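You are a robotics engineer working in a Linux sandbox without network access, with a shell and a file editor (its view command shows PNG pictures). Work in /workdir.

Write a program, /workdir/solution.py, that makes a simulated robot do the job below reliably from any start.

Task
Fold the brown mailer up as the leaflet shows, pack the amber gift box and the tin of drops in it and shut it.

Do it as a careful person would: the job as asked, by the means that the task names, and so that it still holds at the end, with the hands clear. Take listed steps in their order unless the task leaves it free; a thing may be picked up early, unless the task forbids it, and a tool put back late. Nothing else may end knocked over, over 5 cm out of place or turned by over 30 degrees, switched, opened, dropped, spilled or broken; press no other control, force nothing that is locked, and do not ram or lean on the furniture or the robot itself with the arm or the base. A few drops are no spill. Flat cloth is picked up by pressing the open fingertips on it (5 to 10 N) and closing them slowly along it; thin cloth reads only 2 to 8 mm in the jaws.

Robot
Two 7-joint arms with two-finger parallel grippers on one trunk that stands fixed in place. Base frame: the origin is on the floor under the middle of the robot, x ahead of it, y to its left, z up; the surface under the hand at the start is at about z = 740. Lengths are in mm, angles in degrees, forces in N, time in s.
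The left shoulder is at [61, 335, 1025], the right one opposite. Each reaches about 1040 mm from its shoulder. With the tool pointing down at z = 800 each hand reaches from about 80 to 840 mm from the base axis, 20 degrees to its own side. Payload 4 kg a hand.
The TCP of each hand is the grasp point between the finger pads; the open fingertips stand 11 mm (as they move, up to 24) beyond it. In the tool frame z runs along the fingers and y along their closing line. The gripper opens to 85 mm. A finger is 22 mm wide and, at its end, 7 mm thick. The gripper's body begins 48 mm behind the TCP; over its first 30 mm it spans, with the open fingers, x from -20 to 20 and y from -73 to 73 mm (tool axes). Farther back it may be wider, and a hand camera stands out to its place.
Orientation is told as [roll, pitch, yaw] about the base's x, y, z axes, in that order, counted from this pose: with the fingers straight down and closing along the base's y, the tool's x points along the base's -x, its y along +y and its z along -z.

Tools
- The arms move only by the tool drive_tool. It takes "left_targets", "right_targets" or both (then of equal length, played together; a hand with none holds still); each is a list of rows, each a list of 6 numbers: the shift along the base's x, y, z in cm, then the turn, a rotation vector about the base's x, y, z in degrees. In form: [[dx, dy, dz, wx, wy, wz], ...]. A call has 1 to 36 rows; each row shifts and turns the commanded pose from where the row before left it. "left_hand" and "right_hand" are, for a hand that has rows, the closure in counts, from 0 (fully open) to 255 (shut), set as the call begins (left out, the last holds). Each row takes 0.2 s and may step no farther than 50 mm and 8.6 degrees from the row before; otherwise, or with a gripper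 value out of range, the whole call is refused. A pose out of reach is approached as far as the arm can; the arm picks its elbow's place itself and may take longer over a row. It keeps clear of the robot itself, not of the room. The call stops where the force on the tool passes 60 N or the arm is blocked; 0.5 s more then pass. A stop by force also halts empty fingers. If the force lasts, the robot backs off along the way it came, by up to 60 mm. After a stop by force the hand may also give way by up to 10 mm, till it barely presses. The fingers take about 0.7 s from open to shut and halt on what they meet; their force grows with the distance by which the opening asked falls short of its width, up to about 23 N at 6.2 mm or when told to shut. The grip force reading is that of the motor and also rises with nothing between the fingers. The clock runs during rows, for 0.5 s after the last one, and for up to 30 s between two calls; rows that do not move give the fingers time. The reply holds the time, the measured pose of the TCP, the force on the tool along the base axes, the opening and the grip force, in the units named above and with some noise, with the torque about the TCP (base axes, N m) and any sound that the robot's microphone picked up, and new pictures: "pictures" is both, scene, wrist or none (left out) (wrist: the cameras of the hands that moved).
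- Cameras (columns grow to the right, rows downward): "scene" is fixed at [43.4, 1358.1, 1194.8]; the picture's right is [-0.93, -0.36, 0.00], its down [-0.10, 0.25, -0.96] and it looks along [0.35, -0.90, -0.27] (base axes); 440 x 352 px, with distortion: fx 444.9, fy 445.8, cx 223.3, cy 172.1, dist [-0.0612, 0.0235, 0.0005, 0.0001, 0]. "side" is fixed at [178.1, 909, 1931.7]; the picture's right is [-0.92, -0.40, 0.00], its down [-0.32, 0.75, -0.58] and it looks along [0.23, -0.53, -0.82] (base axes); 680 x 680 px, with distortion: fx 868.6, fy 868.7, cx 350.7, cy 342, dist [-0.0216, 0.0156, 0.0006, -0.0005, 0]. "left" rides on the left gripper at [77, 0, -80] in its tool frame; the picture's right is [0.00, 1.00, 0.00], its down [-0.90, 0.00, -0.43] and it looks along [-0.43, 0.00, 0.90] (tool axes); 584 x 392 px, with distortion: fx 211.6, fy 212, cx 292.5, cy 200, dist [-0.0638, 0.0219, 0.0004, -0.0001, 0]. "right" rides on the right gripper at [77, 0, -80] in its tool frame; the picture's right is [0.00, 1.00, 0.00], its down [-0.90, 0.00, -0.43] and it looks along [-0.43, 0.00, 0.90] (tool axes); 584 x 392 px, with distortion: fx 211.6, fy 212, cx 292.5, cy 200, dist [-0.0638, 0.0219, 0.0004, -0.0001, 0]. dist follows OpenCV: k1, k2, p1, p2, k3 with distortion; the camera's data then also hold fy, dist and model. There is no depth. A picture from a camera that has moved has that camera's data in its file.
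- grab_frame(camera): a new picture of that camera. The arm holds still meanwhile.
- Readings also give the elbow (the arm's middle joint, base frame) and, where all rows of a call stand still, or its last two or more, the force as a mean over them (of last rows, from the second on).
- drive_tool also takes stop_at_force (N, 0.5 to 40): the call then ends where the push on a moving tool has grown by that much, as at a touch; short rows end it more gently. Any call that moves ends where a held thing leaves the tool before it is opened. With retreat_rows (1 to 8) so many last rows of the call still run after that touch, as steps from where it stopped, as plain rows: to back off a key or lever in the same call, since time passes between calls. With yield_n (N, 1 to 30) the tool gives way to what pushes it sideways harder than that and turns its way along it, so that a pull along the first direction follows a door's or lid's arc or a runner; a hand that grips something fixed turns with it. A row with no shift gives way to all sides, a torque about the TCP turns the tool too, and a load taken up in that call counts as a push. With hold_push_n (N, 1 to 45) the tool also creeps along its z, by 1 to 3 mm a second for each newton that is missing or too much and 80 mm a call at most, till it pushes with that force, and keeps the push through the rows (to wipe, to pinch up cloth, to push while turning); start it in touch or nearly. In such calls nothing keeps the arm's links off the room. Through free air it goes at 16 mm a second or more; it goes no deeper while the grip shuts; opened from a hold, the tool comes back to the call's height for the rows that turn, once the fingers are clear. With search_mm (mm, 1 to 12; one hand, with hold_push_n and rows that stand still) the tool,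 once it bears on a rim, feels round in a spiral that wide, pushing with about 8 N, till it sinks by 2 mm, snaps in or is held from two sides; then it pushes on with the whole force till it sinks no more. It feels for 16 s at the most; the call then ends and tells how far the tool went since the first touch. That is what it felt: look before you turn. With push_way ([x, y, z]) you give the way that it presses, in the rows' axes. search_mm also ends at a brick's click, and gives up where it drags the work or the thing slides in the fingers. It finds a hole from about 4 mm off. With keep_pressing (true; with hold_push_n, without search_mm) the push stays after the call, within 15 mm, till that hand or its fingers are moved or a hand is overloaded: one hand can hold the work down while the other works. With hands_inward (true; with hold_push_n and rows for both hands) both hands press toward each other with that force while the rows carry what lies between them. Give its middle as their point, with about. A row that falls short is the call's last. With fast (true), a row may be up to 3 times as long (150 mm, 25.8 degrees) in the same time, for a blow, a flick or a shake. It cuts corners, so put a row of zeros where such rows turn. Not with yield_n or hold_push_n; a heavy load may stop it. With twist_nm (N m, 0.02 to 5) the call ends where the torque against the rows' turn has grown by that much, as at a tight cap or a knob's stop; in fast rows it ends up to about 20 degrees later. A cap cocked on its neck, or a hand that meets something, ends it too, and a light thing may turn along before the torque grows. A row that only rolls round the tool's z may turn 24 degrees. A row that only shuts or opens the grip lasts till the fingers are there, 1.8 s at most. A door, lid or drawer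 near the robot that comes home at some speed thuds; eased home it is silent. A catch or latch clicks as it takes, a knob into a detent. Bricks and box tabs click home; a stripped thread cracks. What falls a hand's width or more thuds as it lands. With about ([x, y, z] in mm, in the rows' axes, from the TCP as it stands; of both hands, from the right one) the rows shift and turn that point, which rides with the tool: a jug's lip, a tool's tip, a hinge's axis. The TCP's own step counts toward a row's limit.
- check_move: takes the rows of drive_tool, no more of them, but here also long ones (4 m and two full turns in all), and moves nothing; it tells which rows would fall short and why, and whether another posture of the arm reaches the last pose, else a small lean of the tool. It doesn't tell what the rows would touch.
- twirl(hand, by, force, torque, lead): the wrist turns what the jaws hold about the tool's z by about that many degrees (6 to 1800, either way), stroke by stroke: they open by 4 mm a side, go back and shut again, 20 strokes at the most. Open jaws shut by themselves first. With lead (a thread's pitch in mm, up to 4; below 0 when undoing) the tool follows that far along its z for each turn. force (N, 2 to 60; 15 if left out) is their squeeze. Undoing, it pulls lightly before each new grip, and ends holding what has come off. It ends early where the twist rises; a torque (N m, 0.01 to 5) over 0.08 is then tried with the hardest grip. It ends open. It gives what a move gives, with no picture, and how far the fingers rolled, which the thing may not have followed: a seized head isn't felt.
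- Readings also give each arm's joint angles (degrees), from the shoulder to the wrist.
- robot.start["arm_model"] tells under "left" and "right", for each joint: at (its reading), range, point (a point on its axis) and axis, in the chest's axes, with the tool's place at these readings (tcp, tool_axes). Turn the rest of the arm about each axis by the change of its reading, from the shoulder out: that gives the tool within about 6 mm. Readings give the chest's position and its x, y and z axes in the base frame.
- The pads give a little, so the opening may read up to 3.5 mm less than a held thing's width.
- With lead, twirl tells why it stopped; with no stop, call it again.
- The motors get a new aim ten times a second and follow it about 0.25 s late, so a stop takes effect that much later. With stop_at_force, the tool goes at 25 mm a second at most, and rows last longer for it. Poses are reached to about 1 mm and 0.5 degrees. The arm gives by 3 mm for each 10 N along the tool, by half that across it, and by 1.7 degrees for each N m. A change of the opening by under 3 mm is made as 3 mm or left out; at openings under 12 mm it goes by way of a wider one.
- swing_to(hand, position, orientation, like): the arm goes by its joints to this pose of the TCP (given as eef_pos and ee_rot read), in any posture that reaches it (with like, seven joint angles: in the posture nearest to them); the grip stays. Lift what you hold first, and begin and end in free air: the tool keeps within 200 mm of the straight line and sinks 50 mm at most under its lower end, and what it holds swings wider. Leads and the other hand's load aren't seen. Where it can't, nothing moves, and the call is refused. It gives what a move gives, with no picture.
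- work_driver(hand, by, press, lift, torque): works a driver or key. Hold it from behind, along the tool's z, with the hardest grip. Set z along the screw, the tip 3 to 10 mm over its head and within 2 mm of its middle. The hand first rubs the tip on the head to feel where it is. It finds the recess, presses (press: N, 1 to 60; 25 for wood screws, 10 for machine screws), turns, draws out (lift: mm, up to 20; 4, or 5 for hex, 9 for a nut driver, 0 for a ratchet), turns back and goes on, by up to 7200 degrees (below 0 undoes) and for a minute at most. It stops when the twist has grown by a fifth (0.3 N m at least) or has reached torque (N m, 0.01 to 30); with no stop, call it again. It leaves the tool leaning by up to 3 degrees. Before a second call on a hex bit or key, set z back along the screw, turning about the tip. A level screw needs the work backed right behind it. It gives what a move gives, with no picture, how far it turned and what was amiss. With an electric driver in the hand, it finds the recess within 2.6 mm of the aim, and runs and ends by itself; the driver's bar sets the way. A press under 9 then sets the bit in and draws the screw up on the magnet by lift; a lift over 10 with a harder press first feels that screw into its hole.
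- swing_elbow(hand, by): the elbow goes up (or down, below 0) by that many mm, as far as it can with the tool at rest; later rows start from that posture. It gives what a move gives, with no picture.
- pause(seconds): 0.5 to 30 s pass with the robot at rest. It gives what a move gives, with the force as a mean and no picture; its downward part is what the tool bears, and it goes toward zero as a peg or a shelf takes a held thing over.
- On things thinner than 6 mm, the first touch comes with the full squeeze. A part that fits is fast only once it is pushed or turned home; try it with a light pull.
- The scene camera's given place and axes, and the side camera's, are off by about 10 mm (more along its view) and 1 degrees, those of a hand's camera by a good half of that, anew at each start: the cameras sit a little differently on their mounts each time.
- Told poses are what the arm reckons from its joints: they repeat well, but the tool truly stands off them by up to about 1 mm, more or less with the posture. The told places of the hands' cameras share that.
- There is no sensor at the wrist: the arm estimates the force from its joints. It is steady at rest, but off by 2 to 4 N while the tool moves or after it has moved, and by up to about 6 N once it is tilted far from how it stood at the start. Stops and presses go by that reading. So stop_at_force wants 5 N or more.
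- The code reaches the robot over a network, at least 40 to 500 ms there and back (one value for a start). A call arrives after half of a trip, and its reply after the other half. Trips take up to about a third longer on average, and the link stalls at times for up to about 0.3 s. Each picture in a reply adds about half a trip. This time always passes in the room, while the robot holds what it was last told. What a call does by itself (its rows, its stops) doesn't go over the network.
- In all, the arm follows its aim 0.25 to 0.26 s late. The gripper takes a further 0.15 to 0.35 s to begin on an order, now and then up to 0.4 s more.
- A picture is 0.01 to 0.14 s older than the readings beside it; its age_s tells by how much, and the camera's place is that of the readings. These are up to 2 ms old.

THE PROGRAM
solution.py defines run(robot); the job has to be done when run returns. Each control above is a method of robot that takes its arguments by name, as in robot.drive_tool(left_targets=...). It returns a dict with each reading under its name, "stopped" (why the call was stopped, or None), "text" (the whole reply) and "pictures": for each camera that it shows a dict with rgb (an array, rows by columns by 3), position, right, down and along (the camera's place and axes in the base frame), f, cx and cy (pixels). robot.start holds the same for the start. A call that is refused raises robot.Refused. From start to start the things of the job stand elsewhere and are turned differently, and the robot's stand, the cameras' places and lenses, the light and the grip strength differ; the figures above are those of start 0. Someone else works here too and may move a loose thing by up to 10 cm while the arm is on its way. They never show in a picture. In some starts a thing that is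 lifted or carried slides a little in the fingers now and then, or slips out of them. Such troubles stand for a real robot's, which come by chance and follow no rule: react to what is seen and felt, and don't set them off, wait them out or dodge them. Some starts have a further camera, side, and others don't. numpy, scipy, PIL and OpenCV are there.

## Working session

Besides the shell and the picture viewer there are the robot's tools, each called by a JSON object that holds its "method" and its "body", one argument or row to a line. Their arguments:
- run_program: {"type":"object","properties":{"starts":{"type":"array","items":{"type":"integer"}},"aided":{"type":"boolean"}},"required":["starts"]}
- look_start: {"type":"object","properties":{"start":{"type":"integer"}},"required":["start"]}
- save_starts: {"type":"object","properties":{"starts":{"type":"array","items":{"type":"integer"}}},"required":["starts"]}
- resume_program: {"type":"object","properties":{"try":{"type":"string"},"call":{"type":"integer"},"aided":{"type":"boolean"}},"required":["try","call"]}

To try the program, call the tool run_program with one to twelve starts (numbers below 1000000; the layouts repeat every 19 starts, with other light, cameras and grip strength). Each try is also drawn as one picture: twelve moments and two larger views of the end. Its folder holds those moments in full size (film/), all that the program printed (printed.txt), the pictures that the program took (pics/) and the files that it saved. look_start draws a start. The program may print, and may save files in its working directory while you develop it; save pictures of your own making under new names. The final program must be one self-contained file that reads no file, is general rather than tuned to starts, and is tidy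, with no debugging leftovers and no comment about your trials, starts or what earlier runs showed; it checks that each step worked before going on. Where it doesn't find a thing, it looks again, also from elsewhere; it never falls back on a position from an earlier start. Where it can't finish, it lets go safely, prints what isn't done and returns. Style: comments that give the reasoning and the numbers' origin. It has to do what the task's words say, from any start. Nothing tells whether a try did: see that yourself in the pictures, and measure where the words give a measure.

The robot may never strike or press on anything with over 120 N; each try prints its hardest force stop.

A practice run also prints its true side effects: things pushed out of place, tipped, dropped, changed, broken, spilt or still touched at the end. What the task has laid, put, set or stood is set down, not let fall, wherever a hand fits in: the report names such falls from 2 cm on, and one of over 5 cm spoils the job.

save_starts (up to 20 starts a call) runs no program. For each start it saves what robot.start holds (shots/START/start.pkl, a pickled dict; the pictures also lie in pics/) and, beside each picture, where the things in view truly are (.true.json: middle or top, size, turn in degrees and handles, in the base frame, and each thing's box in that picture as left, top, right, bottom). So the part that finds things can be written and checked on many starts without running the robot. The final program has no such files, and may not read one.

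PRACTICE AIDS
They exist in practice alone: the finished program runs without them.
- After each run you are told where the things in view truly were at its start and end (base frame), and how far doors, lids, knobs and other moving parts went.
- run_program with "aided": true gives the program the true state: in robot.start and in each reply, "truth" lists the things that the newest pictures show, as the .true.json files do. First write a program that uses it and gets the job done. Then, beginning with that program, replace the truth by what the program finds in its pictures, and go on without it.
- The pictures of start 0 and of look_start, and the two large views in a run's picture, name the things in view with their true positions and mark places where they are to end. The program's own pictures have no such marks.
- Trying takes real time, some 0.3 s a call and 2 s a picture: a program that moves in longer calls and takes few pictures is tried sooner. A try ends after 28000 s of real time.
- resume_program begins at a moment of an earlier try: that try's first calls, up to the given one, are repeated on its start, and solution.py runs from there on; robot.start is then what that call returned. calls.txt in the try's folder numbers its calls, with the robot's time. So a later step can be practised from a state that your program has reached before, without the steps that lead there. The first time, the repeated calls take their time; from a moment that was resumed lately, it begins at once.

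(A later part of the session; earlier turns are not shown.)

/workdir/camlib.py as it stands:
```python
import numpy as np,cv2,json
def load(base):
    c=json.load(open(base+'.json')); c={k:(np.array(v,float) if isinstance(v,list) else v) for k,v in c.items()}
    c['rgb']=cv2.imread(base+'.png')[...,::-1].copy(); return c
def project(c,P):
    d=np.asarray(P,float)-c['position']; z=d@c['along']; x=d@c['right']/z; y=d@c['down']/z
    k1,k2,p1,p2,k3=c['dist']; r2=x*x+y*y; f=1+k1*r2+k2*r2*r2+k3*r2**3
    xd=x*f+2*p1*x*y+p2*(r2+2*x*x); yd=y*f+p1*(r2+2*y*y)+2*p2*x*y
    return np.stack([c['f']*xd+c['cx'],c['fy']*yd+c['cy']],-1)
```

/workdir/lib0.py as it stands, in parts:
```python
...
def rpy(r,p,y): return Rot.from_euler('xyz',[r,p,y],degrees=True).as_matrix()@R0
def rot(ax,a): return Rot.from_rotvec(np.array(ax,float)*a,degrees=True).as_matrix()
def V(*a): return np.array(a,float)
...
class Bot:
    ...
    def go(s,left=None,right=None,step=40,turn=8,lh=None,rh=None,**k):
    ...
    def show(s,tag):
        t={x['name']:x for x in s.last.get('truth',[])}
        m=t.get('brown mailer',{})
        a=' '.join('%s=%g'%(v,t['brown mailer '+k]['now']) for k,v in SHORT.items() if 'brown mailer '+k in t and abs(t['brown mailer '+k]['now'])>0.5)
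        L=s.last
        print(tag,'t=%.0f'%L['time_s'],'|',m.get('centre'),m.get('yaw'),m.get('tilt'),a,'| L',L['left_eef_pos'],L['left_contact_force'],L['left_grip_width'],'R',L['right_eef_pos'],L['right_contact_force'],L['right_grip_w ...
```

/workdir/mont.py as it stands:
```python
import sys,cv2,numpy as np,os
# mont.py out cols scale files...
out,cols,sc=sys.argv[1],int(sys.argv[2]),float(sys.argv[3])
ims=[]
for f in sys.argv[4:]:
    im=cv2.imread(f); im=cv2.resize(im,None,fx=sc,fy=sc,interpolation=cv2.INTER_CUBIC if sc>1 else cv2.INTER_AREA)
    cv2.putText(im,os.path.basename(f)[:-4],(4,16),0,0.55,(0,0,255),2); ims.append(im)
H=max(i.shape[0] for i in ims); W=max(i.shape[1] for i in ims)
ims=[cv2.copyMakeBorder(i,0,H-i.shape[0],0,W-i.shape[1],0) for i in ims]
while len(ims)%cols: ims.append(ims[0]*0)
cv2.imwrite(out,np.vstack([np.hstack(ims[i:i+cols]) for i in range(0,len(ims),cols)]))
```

{"method": "run_program", "body": {
  "starts": [5]
}}

```text
start 5: the program ran to its end; ended at 58 s after 40 calls; force stops 0; side effects: none; picture: runs/005_start5/film.png
truly, at the start (base frame, mm): brown mailer middle [431.0, -50.0, 741.0], turned -89.0 degrees; amber gift box middle [655.0, 203.0, 751.0], turned -127.0 degrees; brown mailer inside top [435.0, -50.0, 743.0], turned -89.0 degrees; tin of drops middle [607.0, -255.0, 750.0], turned -81.0 degrees; brown mailer left inner wall middle [427.0, 167.0, 741.0], turned to 0.0 degrees (shut 90.0, open 0.0); brown mailer right back ear middle [533.0, -183.0, 741.0], turned to 0.0 degrees (shut 90.0, open 0.0); brown mailer right inner wall middle [435.0, -266.0, 741.0], turned to 0.0 degrees (shut 90.0, open 0.0); brown mailer left wall top middle [427.0, 130.0, 741.0], turned to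 0.0 degrees (shut 90.0, open 0.0); brown mailer left back ear middle [527.0, 87.0, 741.0], turned to 0.0 degrees (shut 90.0, open 0.0); brown mailer right wall top middle [434.0, -230.0, 741.0], turned to 0.0 degrees (shut 90.0, open 0.0); brown mailer left outer wall middle [428.0, 93.0, 741.0], turned to 0.0 degrees (shut 90.0, open 0.0); brown mailer right lid wing middle [634.0, -168.0, 741.0], turned to 0.0 degrees (shut 90.0, open 0.0); brown mailer right outer wall middle [434.0, -192.0, 741.0], turned to 0.0 degrees (shut 90.0, open 0.0); brown mailer left lid wing middle [629.0, 77.0, 741.0], turned to 0.0 degrees (shut 90.0, open 0.0); brown mailer left front ear middle [329.0, 83.0, 741.0], turned to -0.0 degrees (shut 90.0, open 0.0); brown mailer right front ear middle [334.0, -187.0, 741.0], turned to -0.0 degrees (shut 90.0, open 0.0)
truly, at the end (base frame, mm): brown mailer middle [431.0, -50.0, 741.0], turned -89.0 degrees; amber gift box middle [655.0, 203.0, 751.0], turned -127.0 degrees; brown mailer inside top [435.0, -50.0, 743.0], turned -89.0 degrees; tin of drops middle [607.0, -255.0, 750.0], turned -81.0 degrees; brown mailer left back ear middle [527.0, 87.0, 741.0], turned to 0.0 degrees (shut 90.0, open 0.0); brown mailer left outer wall middle [428.0, 93.0, 741.0], turned to 0.0 degrees (shut 90.0, open 0.0); brown mailer left wall top middle [427.0, 130.0, 741.0], turned to 0.0 degrees (shut 90.0, open 0.0); brown mailer back wall middle [531.0, -48.0, 741.0], turned to -0.0 degrees (shut 90.0, open 0.0); brown mailer left lid wing middle [629.0, 77.0, 741.0], turned to 0.0 degrees (shut 90.0, open 0.0); brown mailer left inner wall middle [427.0, 167.0, 741.0], turned to 0.0 degrees (shut 90.0, open 0.0); brown mailer lid middle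 [630.0, -46.0, 741.0], turned to -0.0 degrees (shut 90.0, open 0.0); brown mailer left front ear middle [329.0, 83.0, 741.0], turned to -0.0 degrees (shut 90.0, open 0.0); brown mailer front wall middle [331.0, -52.0, 741.0], turned to 0.0 degrees (shut 90.0, open 0.0); brown mailer right back ear middle [533.0, -183.0, 741.0], turned to 0.0 degrees (shut 90.0, open 0.0); brown mailer tuck flap middle [726.0, -44.0, 741.0], turned to -0.0 degrees (shut 90.0, open 0.0); brown mailer right outer wall middle [434.0, -192.0, 741.0], turned to 0.0 degrees (shut 90.0, open 0.0)
truly, parts that move: brown mailer left inner wall turns from 90 (shut) to 0 (open) degrees: 0 at the start, 0 to 0 on the way, 0 at the end; brown mailer right back ear turns from 90 (shut) to 0 (open) degrees: 0 at the start, 0 to 0 on the way, 0 at the end; brown mailer right inner wall turns from 90 (shut) to 0 (open) degrees: 0 at the start, 0 to 0 on the way, 0 at the end; brown mailer left wall top turns from 90 (shut) to 0 (open) degrees: 0 at the start, 0 to 0 on the way, 0 at the end; brown mailer left back ear turns from 90 (shut) to 0 (open) degrees: 0 at the start, 0 to 0 on the way, 0 at the end; brown mailer right wall top turns from 90 (shut) to 0 (open) degrees: 0 at the start, 0 to 0 on the way, 0 at the end; brown mailer left outer wall turns from 90 (shut) to 0 (open) degrees: 0 at the start, 0 to 0 on the way, 0 at the end; brown mailer right lid wing turns from 90 (shut) to 0 (open) degrees: 0 at the start, 0 to 0 on the way, 0 at the end
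0 0 85.2 [-30.9, 56.0, -64.6, 104.0, 9.4, 30.7, 159.4]
0 128 42.4 [-30.9, 56.0, -64.6, 104.0, 9.4, 30.7, 159.4]
0 255 0.0 [-30.9, 56.0, -64.6, 104.0, 9.4, 30.7, 159.4]
90 0 85.2 [-23.7, 46.6, -48.2, 104.4, -21.0, 32.1, 96.2]
90 128 42.4 [-23.7, 46.6, -48.2, 104.4, -21.0, 32.1, 96.2]
90 255 0.0 [-23.7, 46.6, -48.2, 104.4, -21.0, 32.1, 96.2]
180 0 85.2 [-10.4, 39.1, -25.4, 104.8, -46.5, 41.3, 27.6]
180 128 42.4 [-10.4, 39.1, -25.4, 104.8, -46.5, 41.3, 27.6]
180 255 0.0 [-10.4, 39.1, -25.4, 104.8, -46.5, 41.3, 27.6]
0 85.2
30 75.2
60 65.2
90 55.2
120 45.2
150 35.2
180 25.2
200 18.0
220 11.2
230 8.8
240 4.0
250 1.2
```

```bash
cd /workdir; cat > t4.py <<'E'
from camlib import *
import pickle
out=pickle.load(open('runs/005_start5/grip.pkl','rb'))
ims=[];s=2
for a,h,(p,R),c in out:
    if (a,h) in((180,128),(90,128),(180,0)): continue
    w,z=np.meshgrid(np.arange(-130,130,1/s),np.arange(-280,40,1/s))
    ax=1 if a==90 else 0
    P=p+w[...,None]*R[:,ax]+z[...,None]*R[:,2]
    m=project(c,P).astype(np.float32); im=cv2.remap(c['rgb'],m[...,0],m[...,1],cv2.INTER_CUBIC)
    im=(255*(im/255.)**0.55).astype(np.uint8)
    for X in range(-120,121,20): cv2.line(im,(int((X+130)*s),0),(int((X+130)*s),im.shape[0]),(255,255,0) if X else (255,0,0),1); cv2.putText(im,str(X),(int((X+130)*s)-12,12),0,.35,(255,0,0))
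    for Z in range(-280,41,20): cv2.line(im,(0,int((Z+280)*s)),(im.shape[1],int((Z+280)*s)),(255,255,0) if Z else (255,0,0),1); cv2.putText(im,str(Z),(0,int((Z+280)*s)),0,.4,(255,0,0))
    cv2.putText(im,f'{a} {h} '+'xy'[ax],(40,40),0,.7,(255,0,0),2); ims.append(im)
cv2.imwrite('view/a.png',np.vstack([np.hstack(ims[i:i+3]) for i in (0,3)])[...,::-1])
E
python3 t4.py
```

```text
(no output)
```

View /workdir/view/a.png

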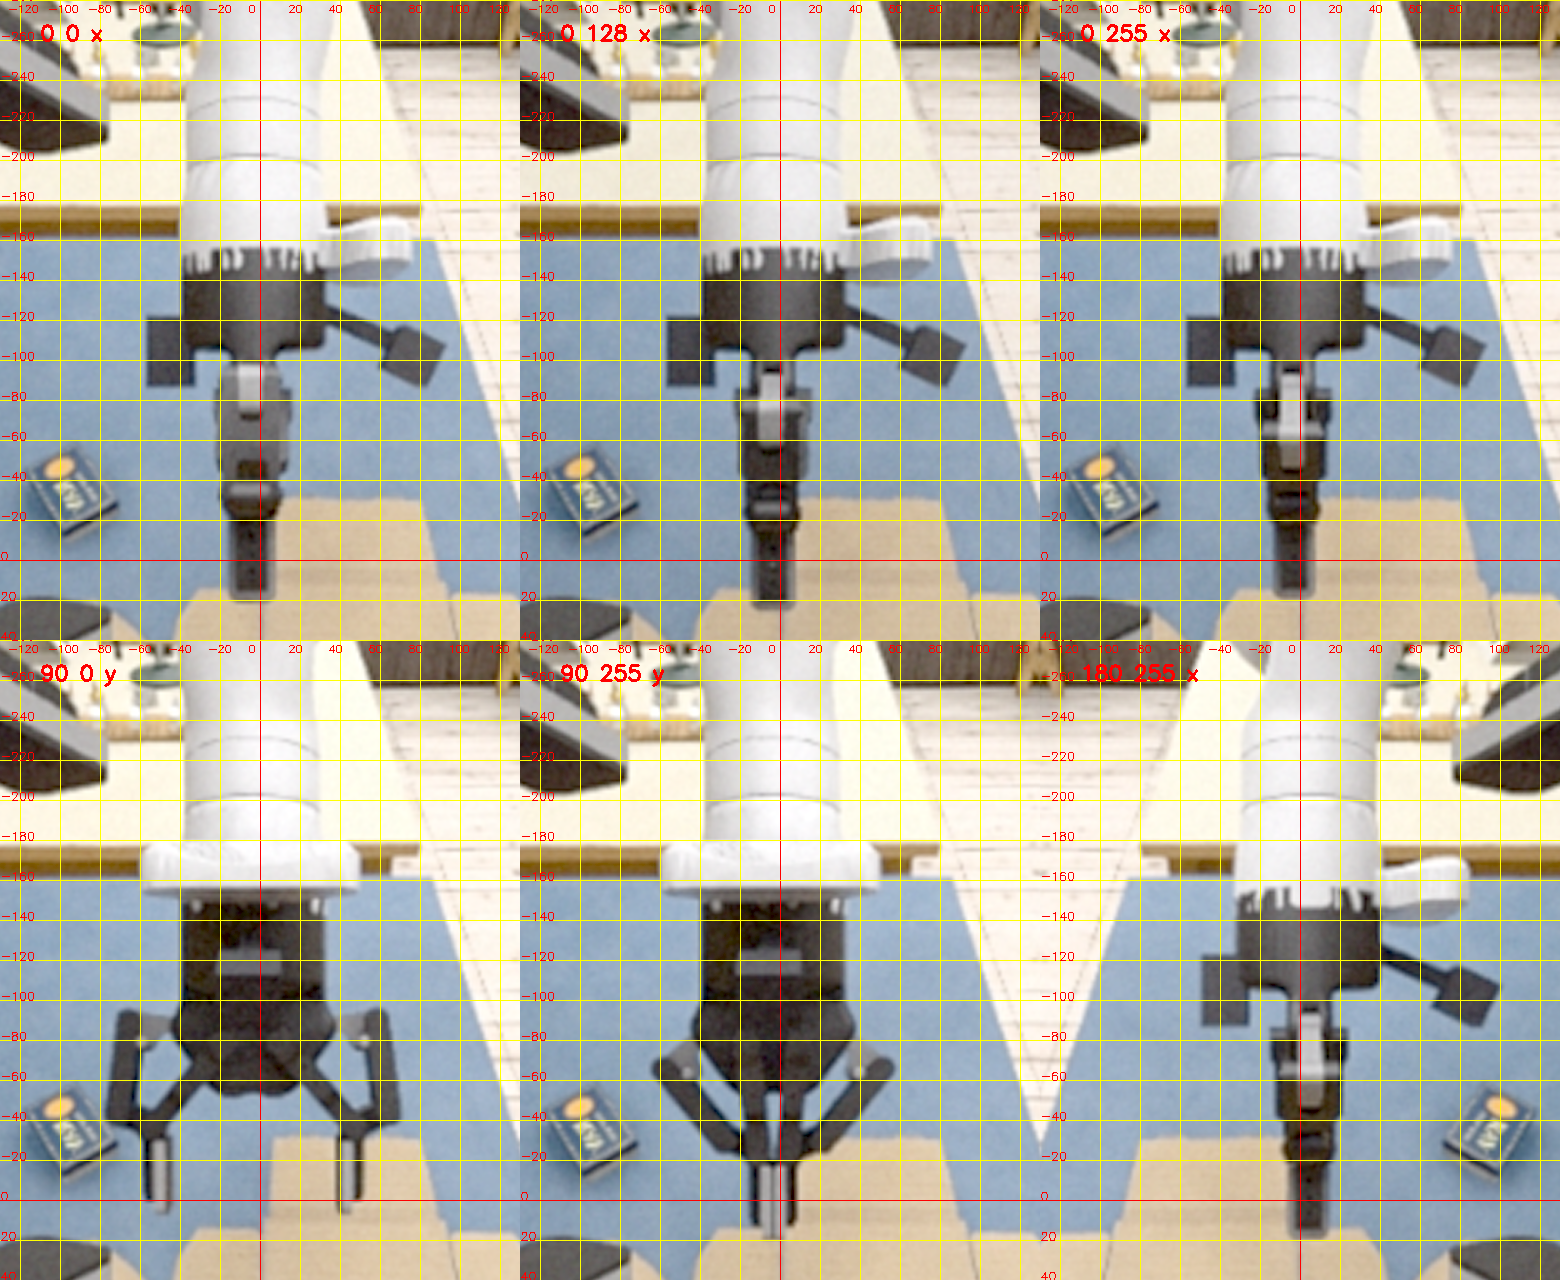

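```bash
cd /workdir; cat lib0.py > solution.py; cat >> solution.py <<'E'
def run(robot):
    b=Bot(robot)
    M=rot([0,0,1],-88.9); c=V(431,-50,740)
    W=lambda u,v,z: c+M@V(u,v,z)
    Rr=rpy(35,0,1)
    tcp=lambda tip,R,l=24: tip-R[:,2]*l
    def K(u,z,lean,v=0):
        R=rpy(-lean,0,1.1); return (W(u,v,z)-R@V(0,-7,24),R)
    b.go(left=[K(-256,30,0)],right=[(tcp(W(70,0,30),Rr),Rr)],lh=255,rh=255,pictures='both')
    b.go(left=[K(-256,0.3,0)],right=[(tcp(W(70,0,1),Rr),Rr)],step=10); b.show('press')
    b.go(left=[K(-245.3,0.3,0)],step=5); b.show('edge')
    b.go(left=[K(-245.2,5,0),K(-244.7,10,8),K(-244,15,16),K(-243,20,24)]); b.show('lift')
    b.go(left=[K(-242,23,32),K(-241,25,40),K(-240,25,48),K(-239,25,55)]); b.show('lean')
    b.go(left=[K(-225,25,55)],step=5,pictures='both'); b.show('under')
    b.go(left=[K(-205,35,55)],step=5); b.show('under')
    def pol(th,r=55,lean=55):
        t=np.radians(th); return K(-108.5-r*np.cos(t)-1.5*np.sin(t),1.5+r*np.sin(t)-1.5*np.cos(t),lean)
    b.go(left=[pol(35,80),pol(45)],step=10,pictures='both'); b.show('45')
    for th in (60,75,90,105,120,135):
        b.go(left=[pol(t) for t in range(th-20,th+1,5)],step=10); b.show('push%d'%th)
        b.go(left=[pol(t) for t in range(th,max(25,th-70),-5)],step=10); b.show('  rel')
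        b.last=robot.pause(seconds=4); b.show('  rel4')
    b.last=robot.pause(seconds=30); b.show('  rel34')
    b.last=robot.pause(seconds=30); b.show('  rel64')
E
```

```text
(no output)
```

{"method": "run_program", "body": {
  "starts": [5],
  "aided": true
}}

```text
start 5: the program ran to its end; ended at 133 s after 28 calls; force stops 0; side effects: gift mailer is still touched; picture: runs/006_start5/film.png
truly, at the start (base frame, mm): brown mailer middle [431.0, -50.0, 741.0], turned -89.0 degrees; amber gift box middle [655.0, 203.0, 751.0], turned -127.0 degrees; brown mailer inside top [435.0, -50.0, 743.0], turned -89.0 degrees; tin of drops middle [607.0, -255.0, 750.0], turned -81.0 degrees; brown mailer left inner wall middle [427.0, 167.0, 741.0], turned to 0.0 degrees (shut 90.0, open 0.0); brown mailer right back ear middle [533.0, -183.0, 741.0], turned to 0.0 degrees (shut 90.0, open 0.0); brown mailer right inner wall middle [435.0, -266.0, 741.0], turned to 0.0 degrees (shut 90.0, open 0.0); brown mailer left wall top middle [427.0, 130.0, 741.0], turned to 0.0 degrees (shut 90.0, open 0.0); brown mailer left back ear middle [527.0, 87.0, 741.0], turned to 0.0 degrees (shut 90.0, open 0.0); brown mailer right wall top middle [434.0, -230.0, 741.0], turned to 0.0 degrees (shut 90.0, open 0.0); brown mailer left outer wall middle [428.0, 93.0, 741.0], turned to 0.0 degrees (shut 90.0, open 0.0); brown mailer right lid wing middle [634.0, -168.0, 741.0], turned to 0.0 degrees (shut 90.0, open 0.0); brown mailer right outer wall middle [434.0, -192.0, 741.0], turned to 0.0 degrees (shut 90.0, open 0.0); brown mailer left lid wing middle [629.0, 77.0, 741.0], turned to 0.0 degrees (shut 90.0, open 0.0); brown mailer left front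 ear middle [329.0, 83.0, 741.0], turned to -0.0 degrees (shut 90.0, open 0.0); brown mailer right front ear middle [334.0, -187.0, 741.0], turned to -0.0 degrees (shut 90.0, open 0.0)
truly, at the end (base frame, mm): brown mailer middle [440.0, -132.0, 741.0], turned -88.0 degrees; amber gift box middle [655.0, 203.0, 751.0], turned -127.0 degrees; brown mailer inside top [444.0, -132.0, 743.0], turned -88.0 degrees; tin of drops middle [597.0, -286.0, 750.0], turned -98.0 degrees; brown mailer left inner wall middle [431.0, 84.0, 749.0], turned to 13.0 degrees (shut 90.0, open 0.0); brown mailer left wall top middle [433.0, 48.0, 742.0], turned to -0.2 degrees (shut 90.0, open 0.0); brown mailer front wall middle [340.0, -136.0, 742.0], turned to 0.0 degrees (shut 90.0, open 0.0); brown mailer back wall middle [541.0, -128.0, 741.0], turned to -0.0 degrees (shut 90.0, open 0.0); brown mailer left outer wall middle [434.0, 11.0, 742.0], turned to 0.0 degrees (shut 90.0, open 0.0); brown mailer right outer wall middle [446.0, -274.0, 742.0], turned to 0.0 degrees (shut 90.0, open 0.0); brown mailer left front ear middle [335.0, -1.0, 742.0], turned to 0.1 degrees (shut 90.0, open 0.0); brown mailer left back ear middle [534.0, 7.0, 742.0], turned to 0.1 degrees (shut 90.0, open 0.0); brown mailer right front ear middle [346.0, -271.0, 742.0], turned to 0.0 degrees (shut 90.0, open 0.0); brown mailer right back ear middle [545.0, -263.0, 742.0], turned to 0.2 degrees (shut 90.0, open 0.0); brown mailer right wall top middle [447.0, -311.0, 742.0], turned to -0.0 degrees (shut 90.0, open 0.0); brown mailer lid middle [639.0, -124.0, 741.0], turned to -0.0 degrees (shut 90.0, open 0.0)
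truly, parts that move: brown mailer left inner wall turns from 90 (shut) to 0 (open) degrees: 0 at the start, 0 to 37.2 on the way, 13 at the end; brown mailer right back ear turns from 90 (shut) to 0 (open) degrees: 0 at the start, 0 to 0.2 on the way, 0.2 at the end; brown mailer right inner wall turns from 90 (shut) to 0 (open) degrees: 0 at the start, 0 to 0 on the way, -0 at the end; brown mailer left wall top turns from 90 (shut) to 0 (open) degrees: 0 at the start, -0.3 to 14.2 on the way, -0.2 at the end; brown mailer left back ear turns from 90 (shut) to 0 (open) degrees: 0 at the start, 0 to 0.1 on the way, 0.1 at the end; brown mailer right wall top turns from 90 (shut) to 0 (open) degrees: 0 at the start, 0 to 0 on the way, -0 at the end; brown mailer left outer wall turns from 90 (shut) to 0 (open) degrees: 0 at the start, 0 to 3.2 on the way, 0 at the end; brown mailer right lid wing turns from 90 (shut) to 0 (open) degrees: 0 at the start, 0 to 0 on the way, 0 at the end
6.4, 764.3] [0.3, -2.4, 8.2] 0.0
push75 t=23 | [440.0, -132.0, 741.0] -88.0 0 Lt=1 Li=16.1 | L [428.1, 97.2, 801.7] [-1.2, -1.3, 1.3] 0.0 R [434.8, -136.1, 764.3] [0.2, -1.7, 8.3] 0.0
  rel t=26 | [440.0, -132.0, 741.0] -88.0 0 Li=13 | L [427.6, 130.0, 775.9] [-0.9, -1.4, 1.9] 0.0 R [434.8, -136.1, 764.3] [0.4, -1.8, 8.1] 0.0
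  rel4 t=30 | [440.0, -132.0, 741.0] -88.0 0 Li=13 | L [427.4, 130.0, 775.9] [-0.8, -1.5, 1.8] 0.0 R [434.8, -136.0, 764.3] [0.4, -2.0, 8.0] 0.0
push90 t=33 | [440.0, -132.0, 741.0] -88.0 0 Li=13 | L [428.3, 83.1, 804.4] [-0.8, -0.5, 0.6] 0.0 R [434.8, -136.0, 764.3] [0.5, -1.4, 7.9] 0.0
  rel t=36 | [440.0, -132.0, 741.0] -88.0 0 Li=13 | L [426.7, 130.0, 775.9] [-1.6, -1.9, 2.3] 0.0 R [434.8, -136.0, 764.3] [0.4, -1.6, 7.9] 0.0
  rel4 t=40 | [440.0, -132.0, 741.0] -88.0 0 Li=13 | L [426.6, 129.9, 776.1] [-1.5, -1.9, 2.3] 0.0 R [434.7, -135.7, 764.2] [0.5, -1.4, 7.9] 0.0
push105 t=43 | [440.0, -132.0, 741.0] -88.0 0 Li=13 | L [427.8, 68.6, 802.7] [-0.9, -0.7, 2.2] 0.0 R [434.7, -135.7, 764.2] [0.4, -1.3, 7.8] 0.0
  rel t=46 | [440.0, -132.0, 741.0] -88.0 0 Li=13 | L [426.5, 125.1, 783.3] [-0.1, -2.1, 0.9] 0.0 R [434.7, -135.6, 764.2] [0.6, -1.5, 8.0] 0.0
  rel4 t=51 | [440.0, -132.0, 741.0] -88.0 0 Li=13 | L [426.5, 124.9, 783.5] [0.0, -2.1, 0.7] 0.0 R [434.7, -135.6, 764.2] [0.5, -1.1, 7.9] 0.0
push120 t=54 | [440.0, -132.0, 741.0] -88.0 0 Li=13 | L [428.2, 56.1, 798.2] [-0.7, -0.5, 1.8] 0.0 R [434.7, -135.6, 764.2] [0.3, -0.9, 7.7] 0.0
  rel t=57 | [440.0, -132.0, 741.0] -88.0 0 Li=13 | L [426.3, 114.7, 792.9] [-1.3, -2.5, 1.9] 0.0 R [434.7, -135.5, 764.2] [0.4, -1.0, 7.8] 0.0
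  rel4 t=62 | [440.0, -132.0, 741.0] -88.0 0 Li=13 | L [426.4, 114.6, 793.0] [-1.4, -2.5, 1.9] 0.0 R [434.7, -135.5, 764.2] [0.7, -1.0, 7.7] 0.0
push135 t=64 | [440.0, -132.0, 741.0] -88.0 0 Li=13 | L [428.1, 44.1, 788.9] [-1.4, -0.7, 2.6] 0.0 R [434.7, -135.4, 764.2] [0.8, -1.0, 7.9] 0.0
  rel t=68 | [440.0, -132.0, 741.0] -88.0 0 Li=13 | L [427.2, 101.9, 800.4] [-0.8, -1.7, 1.7] 0.0 R [434.7, -135.4, 764.2] [0.5, -0.8, 7.6] 0.0
  rel4 t=72 | [440.0, -132.0, 741.0] -88.0 0 Li=13 | L [427.2, 101.9, 800.3] [-0.9, -1.6, 1.8] 0.0 R [434.7, -135.4, 764.2] [0.6, -0.8, 7.7] 0.0
  rel34 t=103 | [440.0, -132.0, 741.0] -88.0 0 Li=13 | L [427.2, 101.9, 800.3] [-0.7, -1.7, 1.7] 0.0 R [434.6, -135.2, 764.1] [0.7, -0.2, 7.8] 0.0
  rel64 t=133 | [440.0, -132.0, 741.0] -88.0 0 Li=13 | L [427.2, 101.9, 800.3] [-0.9, -1.6, 1.7] 0.0 R [434.6, -135.0, 764.1] [0.9, 0.2, 7.8] 0.0
```

```bash
cd /workdir; head -12 runs/006_start5/printed.txt; python3 mont.py view/a.png 4 1 runs/006_start5/film/0[0-7]*.png; ls runs/006_start5/film runs/006_start5/pics
```

```text
press t=4 | [431.0, -50.0, 741.0] -89.0 0  | L [424.5, 213.0, 764.0] [0.4, -0.2, 0.1] 0.0 R [433.6, -134.6, 764.2] [-1.3, -2.4, 8.4] 0.0
edge t=5 | [431.0, -50.0, 741.0] -89.0 0  | L [425.8, 203.7, 764.6] [1.2, 4.2, 1.6] 0.0 R [433.6, -134.6, 764.1] [-1.0, -2.5, 8.5] 0.0
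lift t=7 | [431.0, -51.0, 741.0] -89.0 0 Lo=3.2 Lt=4.7 Li=4.5 | L [425.9, 209.4, 779.9] [-0.8, 2.7, 0.8] 0.0 R [433.7, -135.1, 764.1] [-1.1, -3.6, 8.7] 0.0
lean t=8 | [432.0, -51.0, 741.0] -89.0 0 Lo=2.2 Lt=7.9 Li=7.8 | L [428.0, 215.5, 775.7] [-3.4, 3.8, 2.7] 0.0 R [433.8, -135.4, 764.3] [-1.1, -5.0, 9.0] 0.0
under t=9 | [433.0, -61.0, 741.0] -89.0 0 Lt=10.2 Li=10.8 | L [429.1, 204.2, 776.8] [-0.4, 9.9, 3.4] 0.0 R [434.6, -137.2, 764.6] [0.8, -5.3, 8.5] 0.0
under t=11 | [435.0, -76.0, 741.0] -89.0 0 Lt=14.2 Li=16.4 | L [430.0, 183.8, 787.3] [-1.8, 10.2, 6.1] 0.0 R [434.8, -137.0, 764.3] [1.3, -4.3, 7.4] 0.0
45 t=13 | [440.0, -127.0, 741.0] -88.0 0 Lt=2.9 Li=31.7 | L [431.8, 128.4, 793.5] [-0.3, 13.2, 10.0] 0.0 R [434.7, -137.1, 764.2] [0.7, -4.6, 11.8] 0.0
push60 t=15 | [440.0, -133.0, 741.0] -88.0 0 Lt=6.3 Li=37.2 | L [431.5, 116.1, 801.8] [-0.5, 10.9, 10.2] 0.0 R [434.6, -136.8, 764.1] [0.2, -3.9, 8.3] 0.0
  rel t=17 | [440.0, -133.0, 741.0] -88.0 0 Li=13.8 | L [427.8, 130.3, 776.2] [-0.4, -0.5, 3.1] 0.0 R [434.8, -136.5, 764.3] [0.4, -2.5, 8.2] 0.0
  rel4 t=21 | [440.0, -133.0, 741.0] -88.0 0 Li=13.5 | L [427.0, 130.2, 775.7] [-0.6, -0.5, 3.1] 0.0 R [434.8, -136.4, 764.3] [0.3, -2.4, 8.2] 0.0
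push75 t=23 | [440.0, -132.0, 741.0] -88.0 0 Lt=1 Li=16.1 | L [428.1, 97.2, 801.7] [-1.2, -1.3, 1.3] 0.0 R [434.8, -136.1, 764.3] [0.2, -1.7, 8.3] 0.0
  rel t=26 | [440.0, -132.0, 741.0] -88.0 0 Li=13 | L [427.6, 130.0, 775.9] [-0.9, -1.4, 1.9] 0.0 R [434.8, -136.1, 764.3] [0.4, -1.8, 8.1] 0.0
runs/006_start5/film:
00_0s.png
01_3s.png
02_9s.png
03_13s.png
04_21s.png
05_36s.png
06_43s.png
07_57s.png
08_64s.png
09_72s.png
10_133s.png
11_133s.png

runs/006_start5/pics:
000_left.json
000_left.png
000_right.json
000_right.png
000_scene.json
000_scene.png
000_side.json
000_side.png
001_left.json
001_left.png
001_right.json
001_right.png
001_scene.json
001_scene.png
007_left.json
007_left.png
007_scene.json
007_scene.png
009_left.json
009_left.png
009_scene.json
009_scene.png
```

View /workdir/view/a.png

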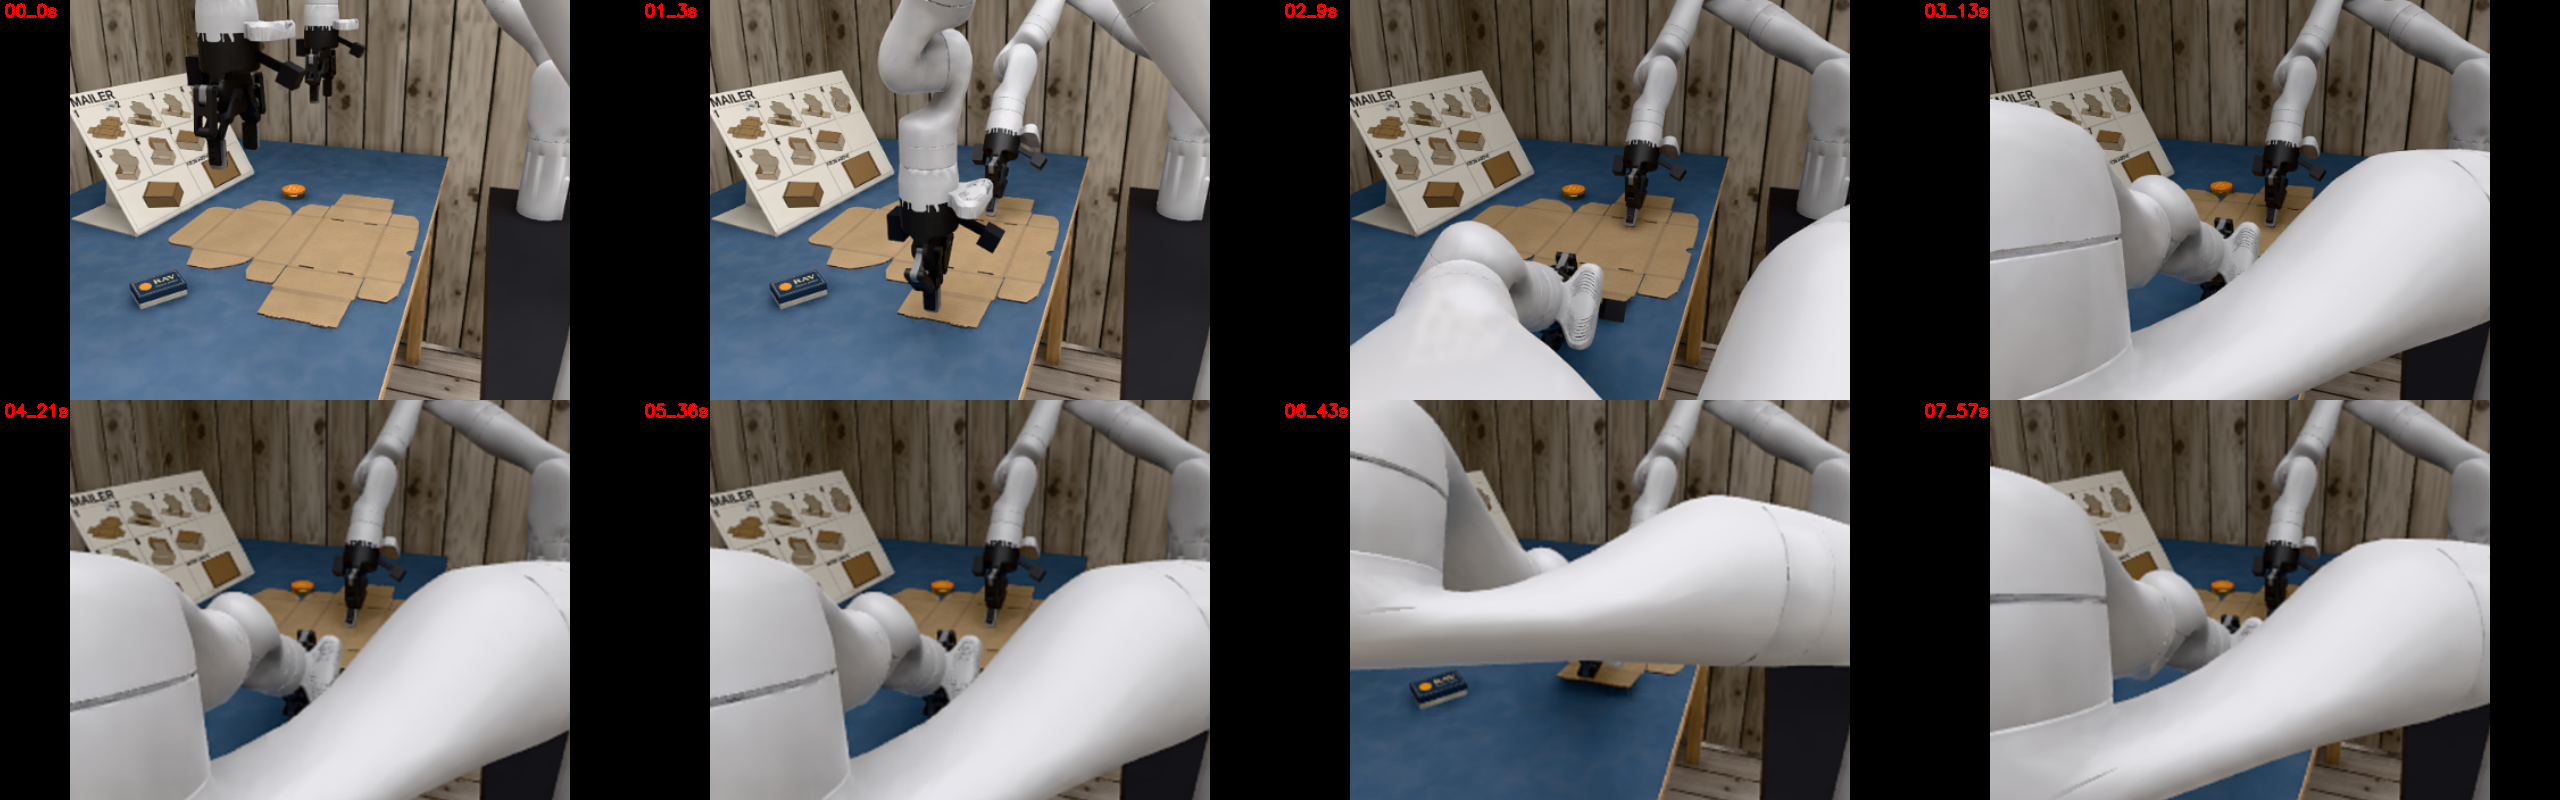

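```bash
cd /workdir; cat >> lib0.py <<'E'
def true_frame(truth):
    """mailer frame from the unfolded parts' pivots"""
    t={x['name']:x for x in truth}; m=t['brown mailer']
    loc={'brown mailer':(0,0)}; A=[(0,0)]; B=[m['centre'][:2]]
    for n,q in (('front wall',(0,-66.7)),('back wall',(0,66.7)),('left outer wall',(-108.5,0)),('right outer wall',(108.5,0))):
        if 'brown mailer '+n in t: A.append(q); B.append(t['brown mailer '+n]['pivot'][:2])
    for n,s in (('left',-1),('right',1)):
        for k,u in (('wall top',176.5),('inner wall',183.1)):
            x=t.get('brown mailer %s %s'%(n,k))
            if x and x['pivot'][2]<744: A.append((s*u,0)); B.append(x['pivot'][:2])
    A=np.array(A,float);B=np.array(B,float); a=A-A.mean(0); b=B-B.mean(0)
    yaw=np.degrees(np.arctan2((a[:,0]*b[:,1]-a[:,1]*b[:,0]).sum(),(a*b).sum())) if len(A)>2 else m['yaw']
    M=rot([0,0,1],yaw); c=B.mean(0)-M[:2,:2]@A.mean(0)
    return V(c[0],c[1],740),yaw,M
E
cat lib0.py > solution.py; cat >> solution.py <<'E'
def run(robot):
    b=Bot(robot)
    c,yaw,M=true_frame(robot.start['truth'])
    W=lambda u,v,z: c+M@V(u,v,z)
    R=rpy(0,0,yaw+90)
    def K(v,z,u=-60): return (W(u,v,z)-R@V(-11,0,24),R)
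    b.go(left=[K(-143,30)],right=[(W(100,5,11+30),R)],lh=255,rh=0,pictures='both')
    b.go(left=[K(-143,0.3)],right=[(W(100,5,11+3-6),R)],step=10); b.show('press')
    b.go(left=[K(-131,0.3)],step=5); b.show('edge')
    def pol(th,r=63.5,off=0):
        t=np.radians(th); return K(-66.7-r*np.cos(t)-off*np.sin(t),1.5+r*np.sin(t)-off*np.cos(t))
    for a in (0,20,40,60):
        b.go(left=[pol(t,off=1.0) for t in range(a+5,a+21,5)]); b.show('carry%d'%(a+20))
    b.go(left=[pol(80,75),pol(45,80),K(-145,15)],step=10); b.show('rel')
    b.last=robot.pause(seconds=5); b.show('rel5')
    for th in (90,105,120,135):
        b.go(left=[K(-135,40),pol(60,50,1.5)]+[pol(t,50,1.5) for t in range(65,th+1,5)],step=10); b.show('push%d'%th)
        b.go(left=[pol(t,50,1.5) for t in range(th,50,-10)],step=10); b.show('  rel')
    b.last=robot.pause(seconds=30); b.show('  rel30')
E
```

```text
(no output)
```

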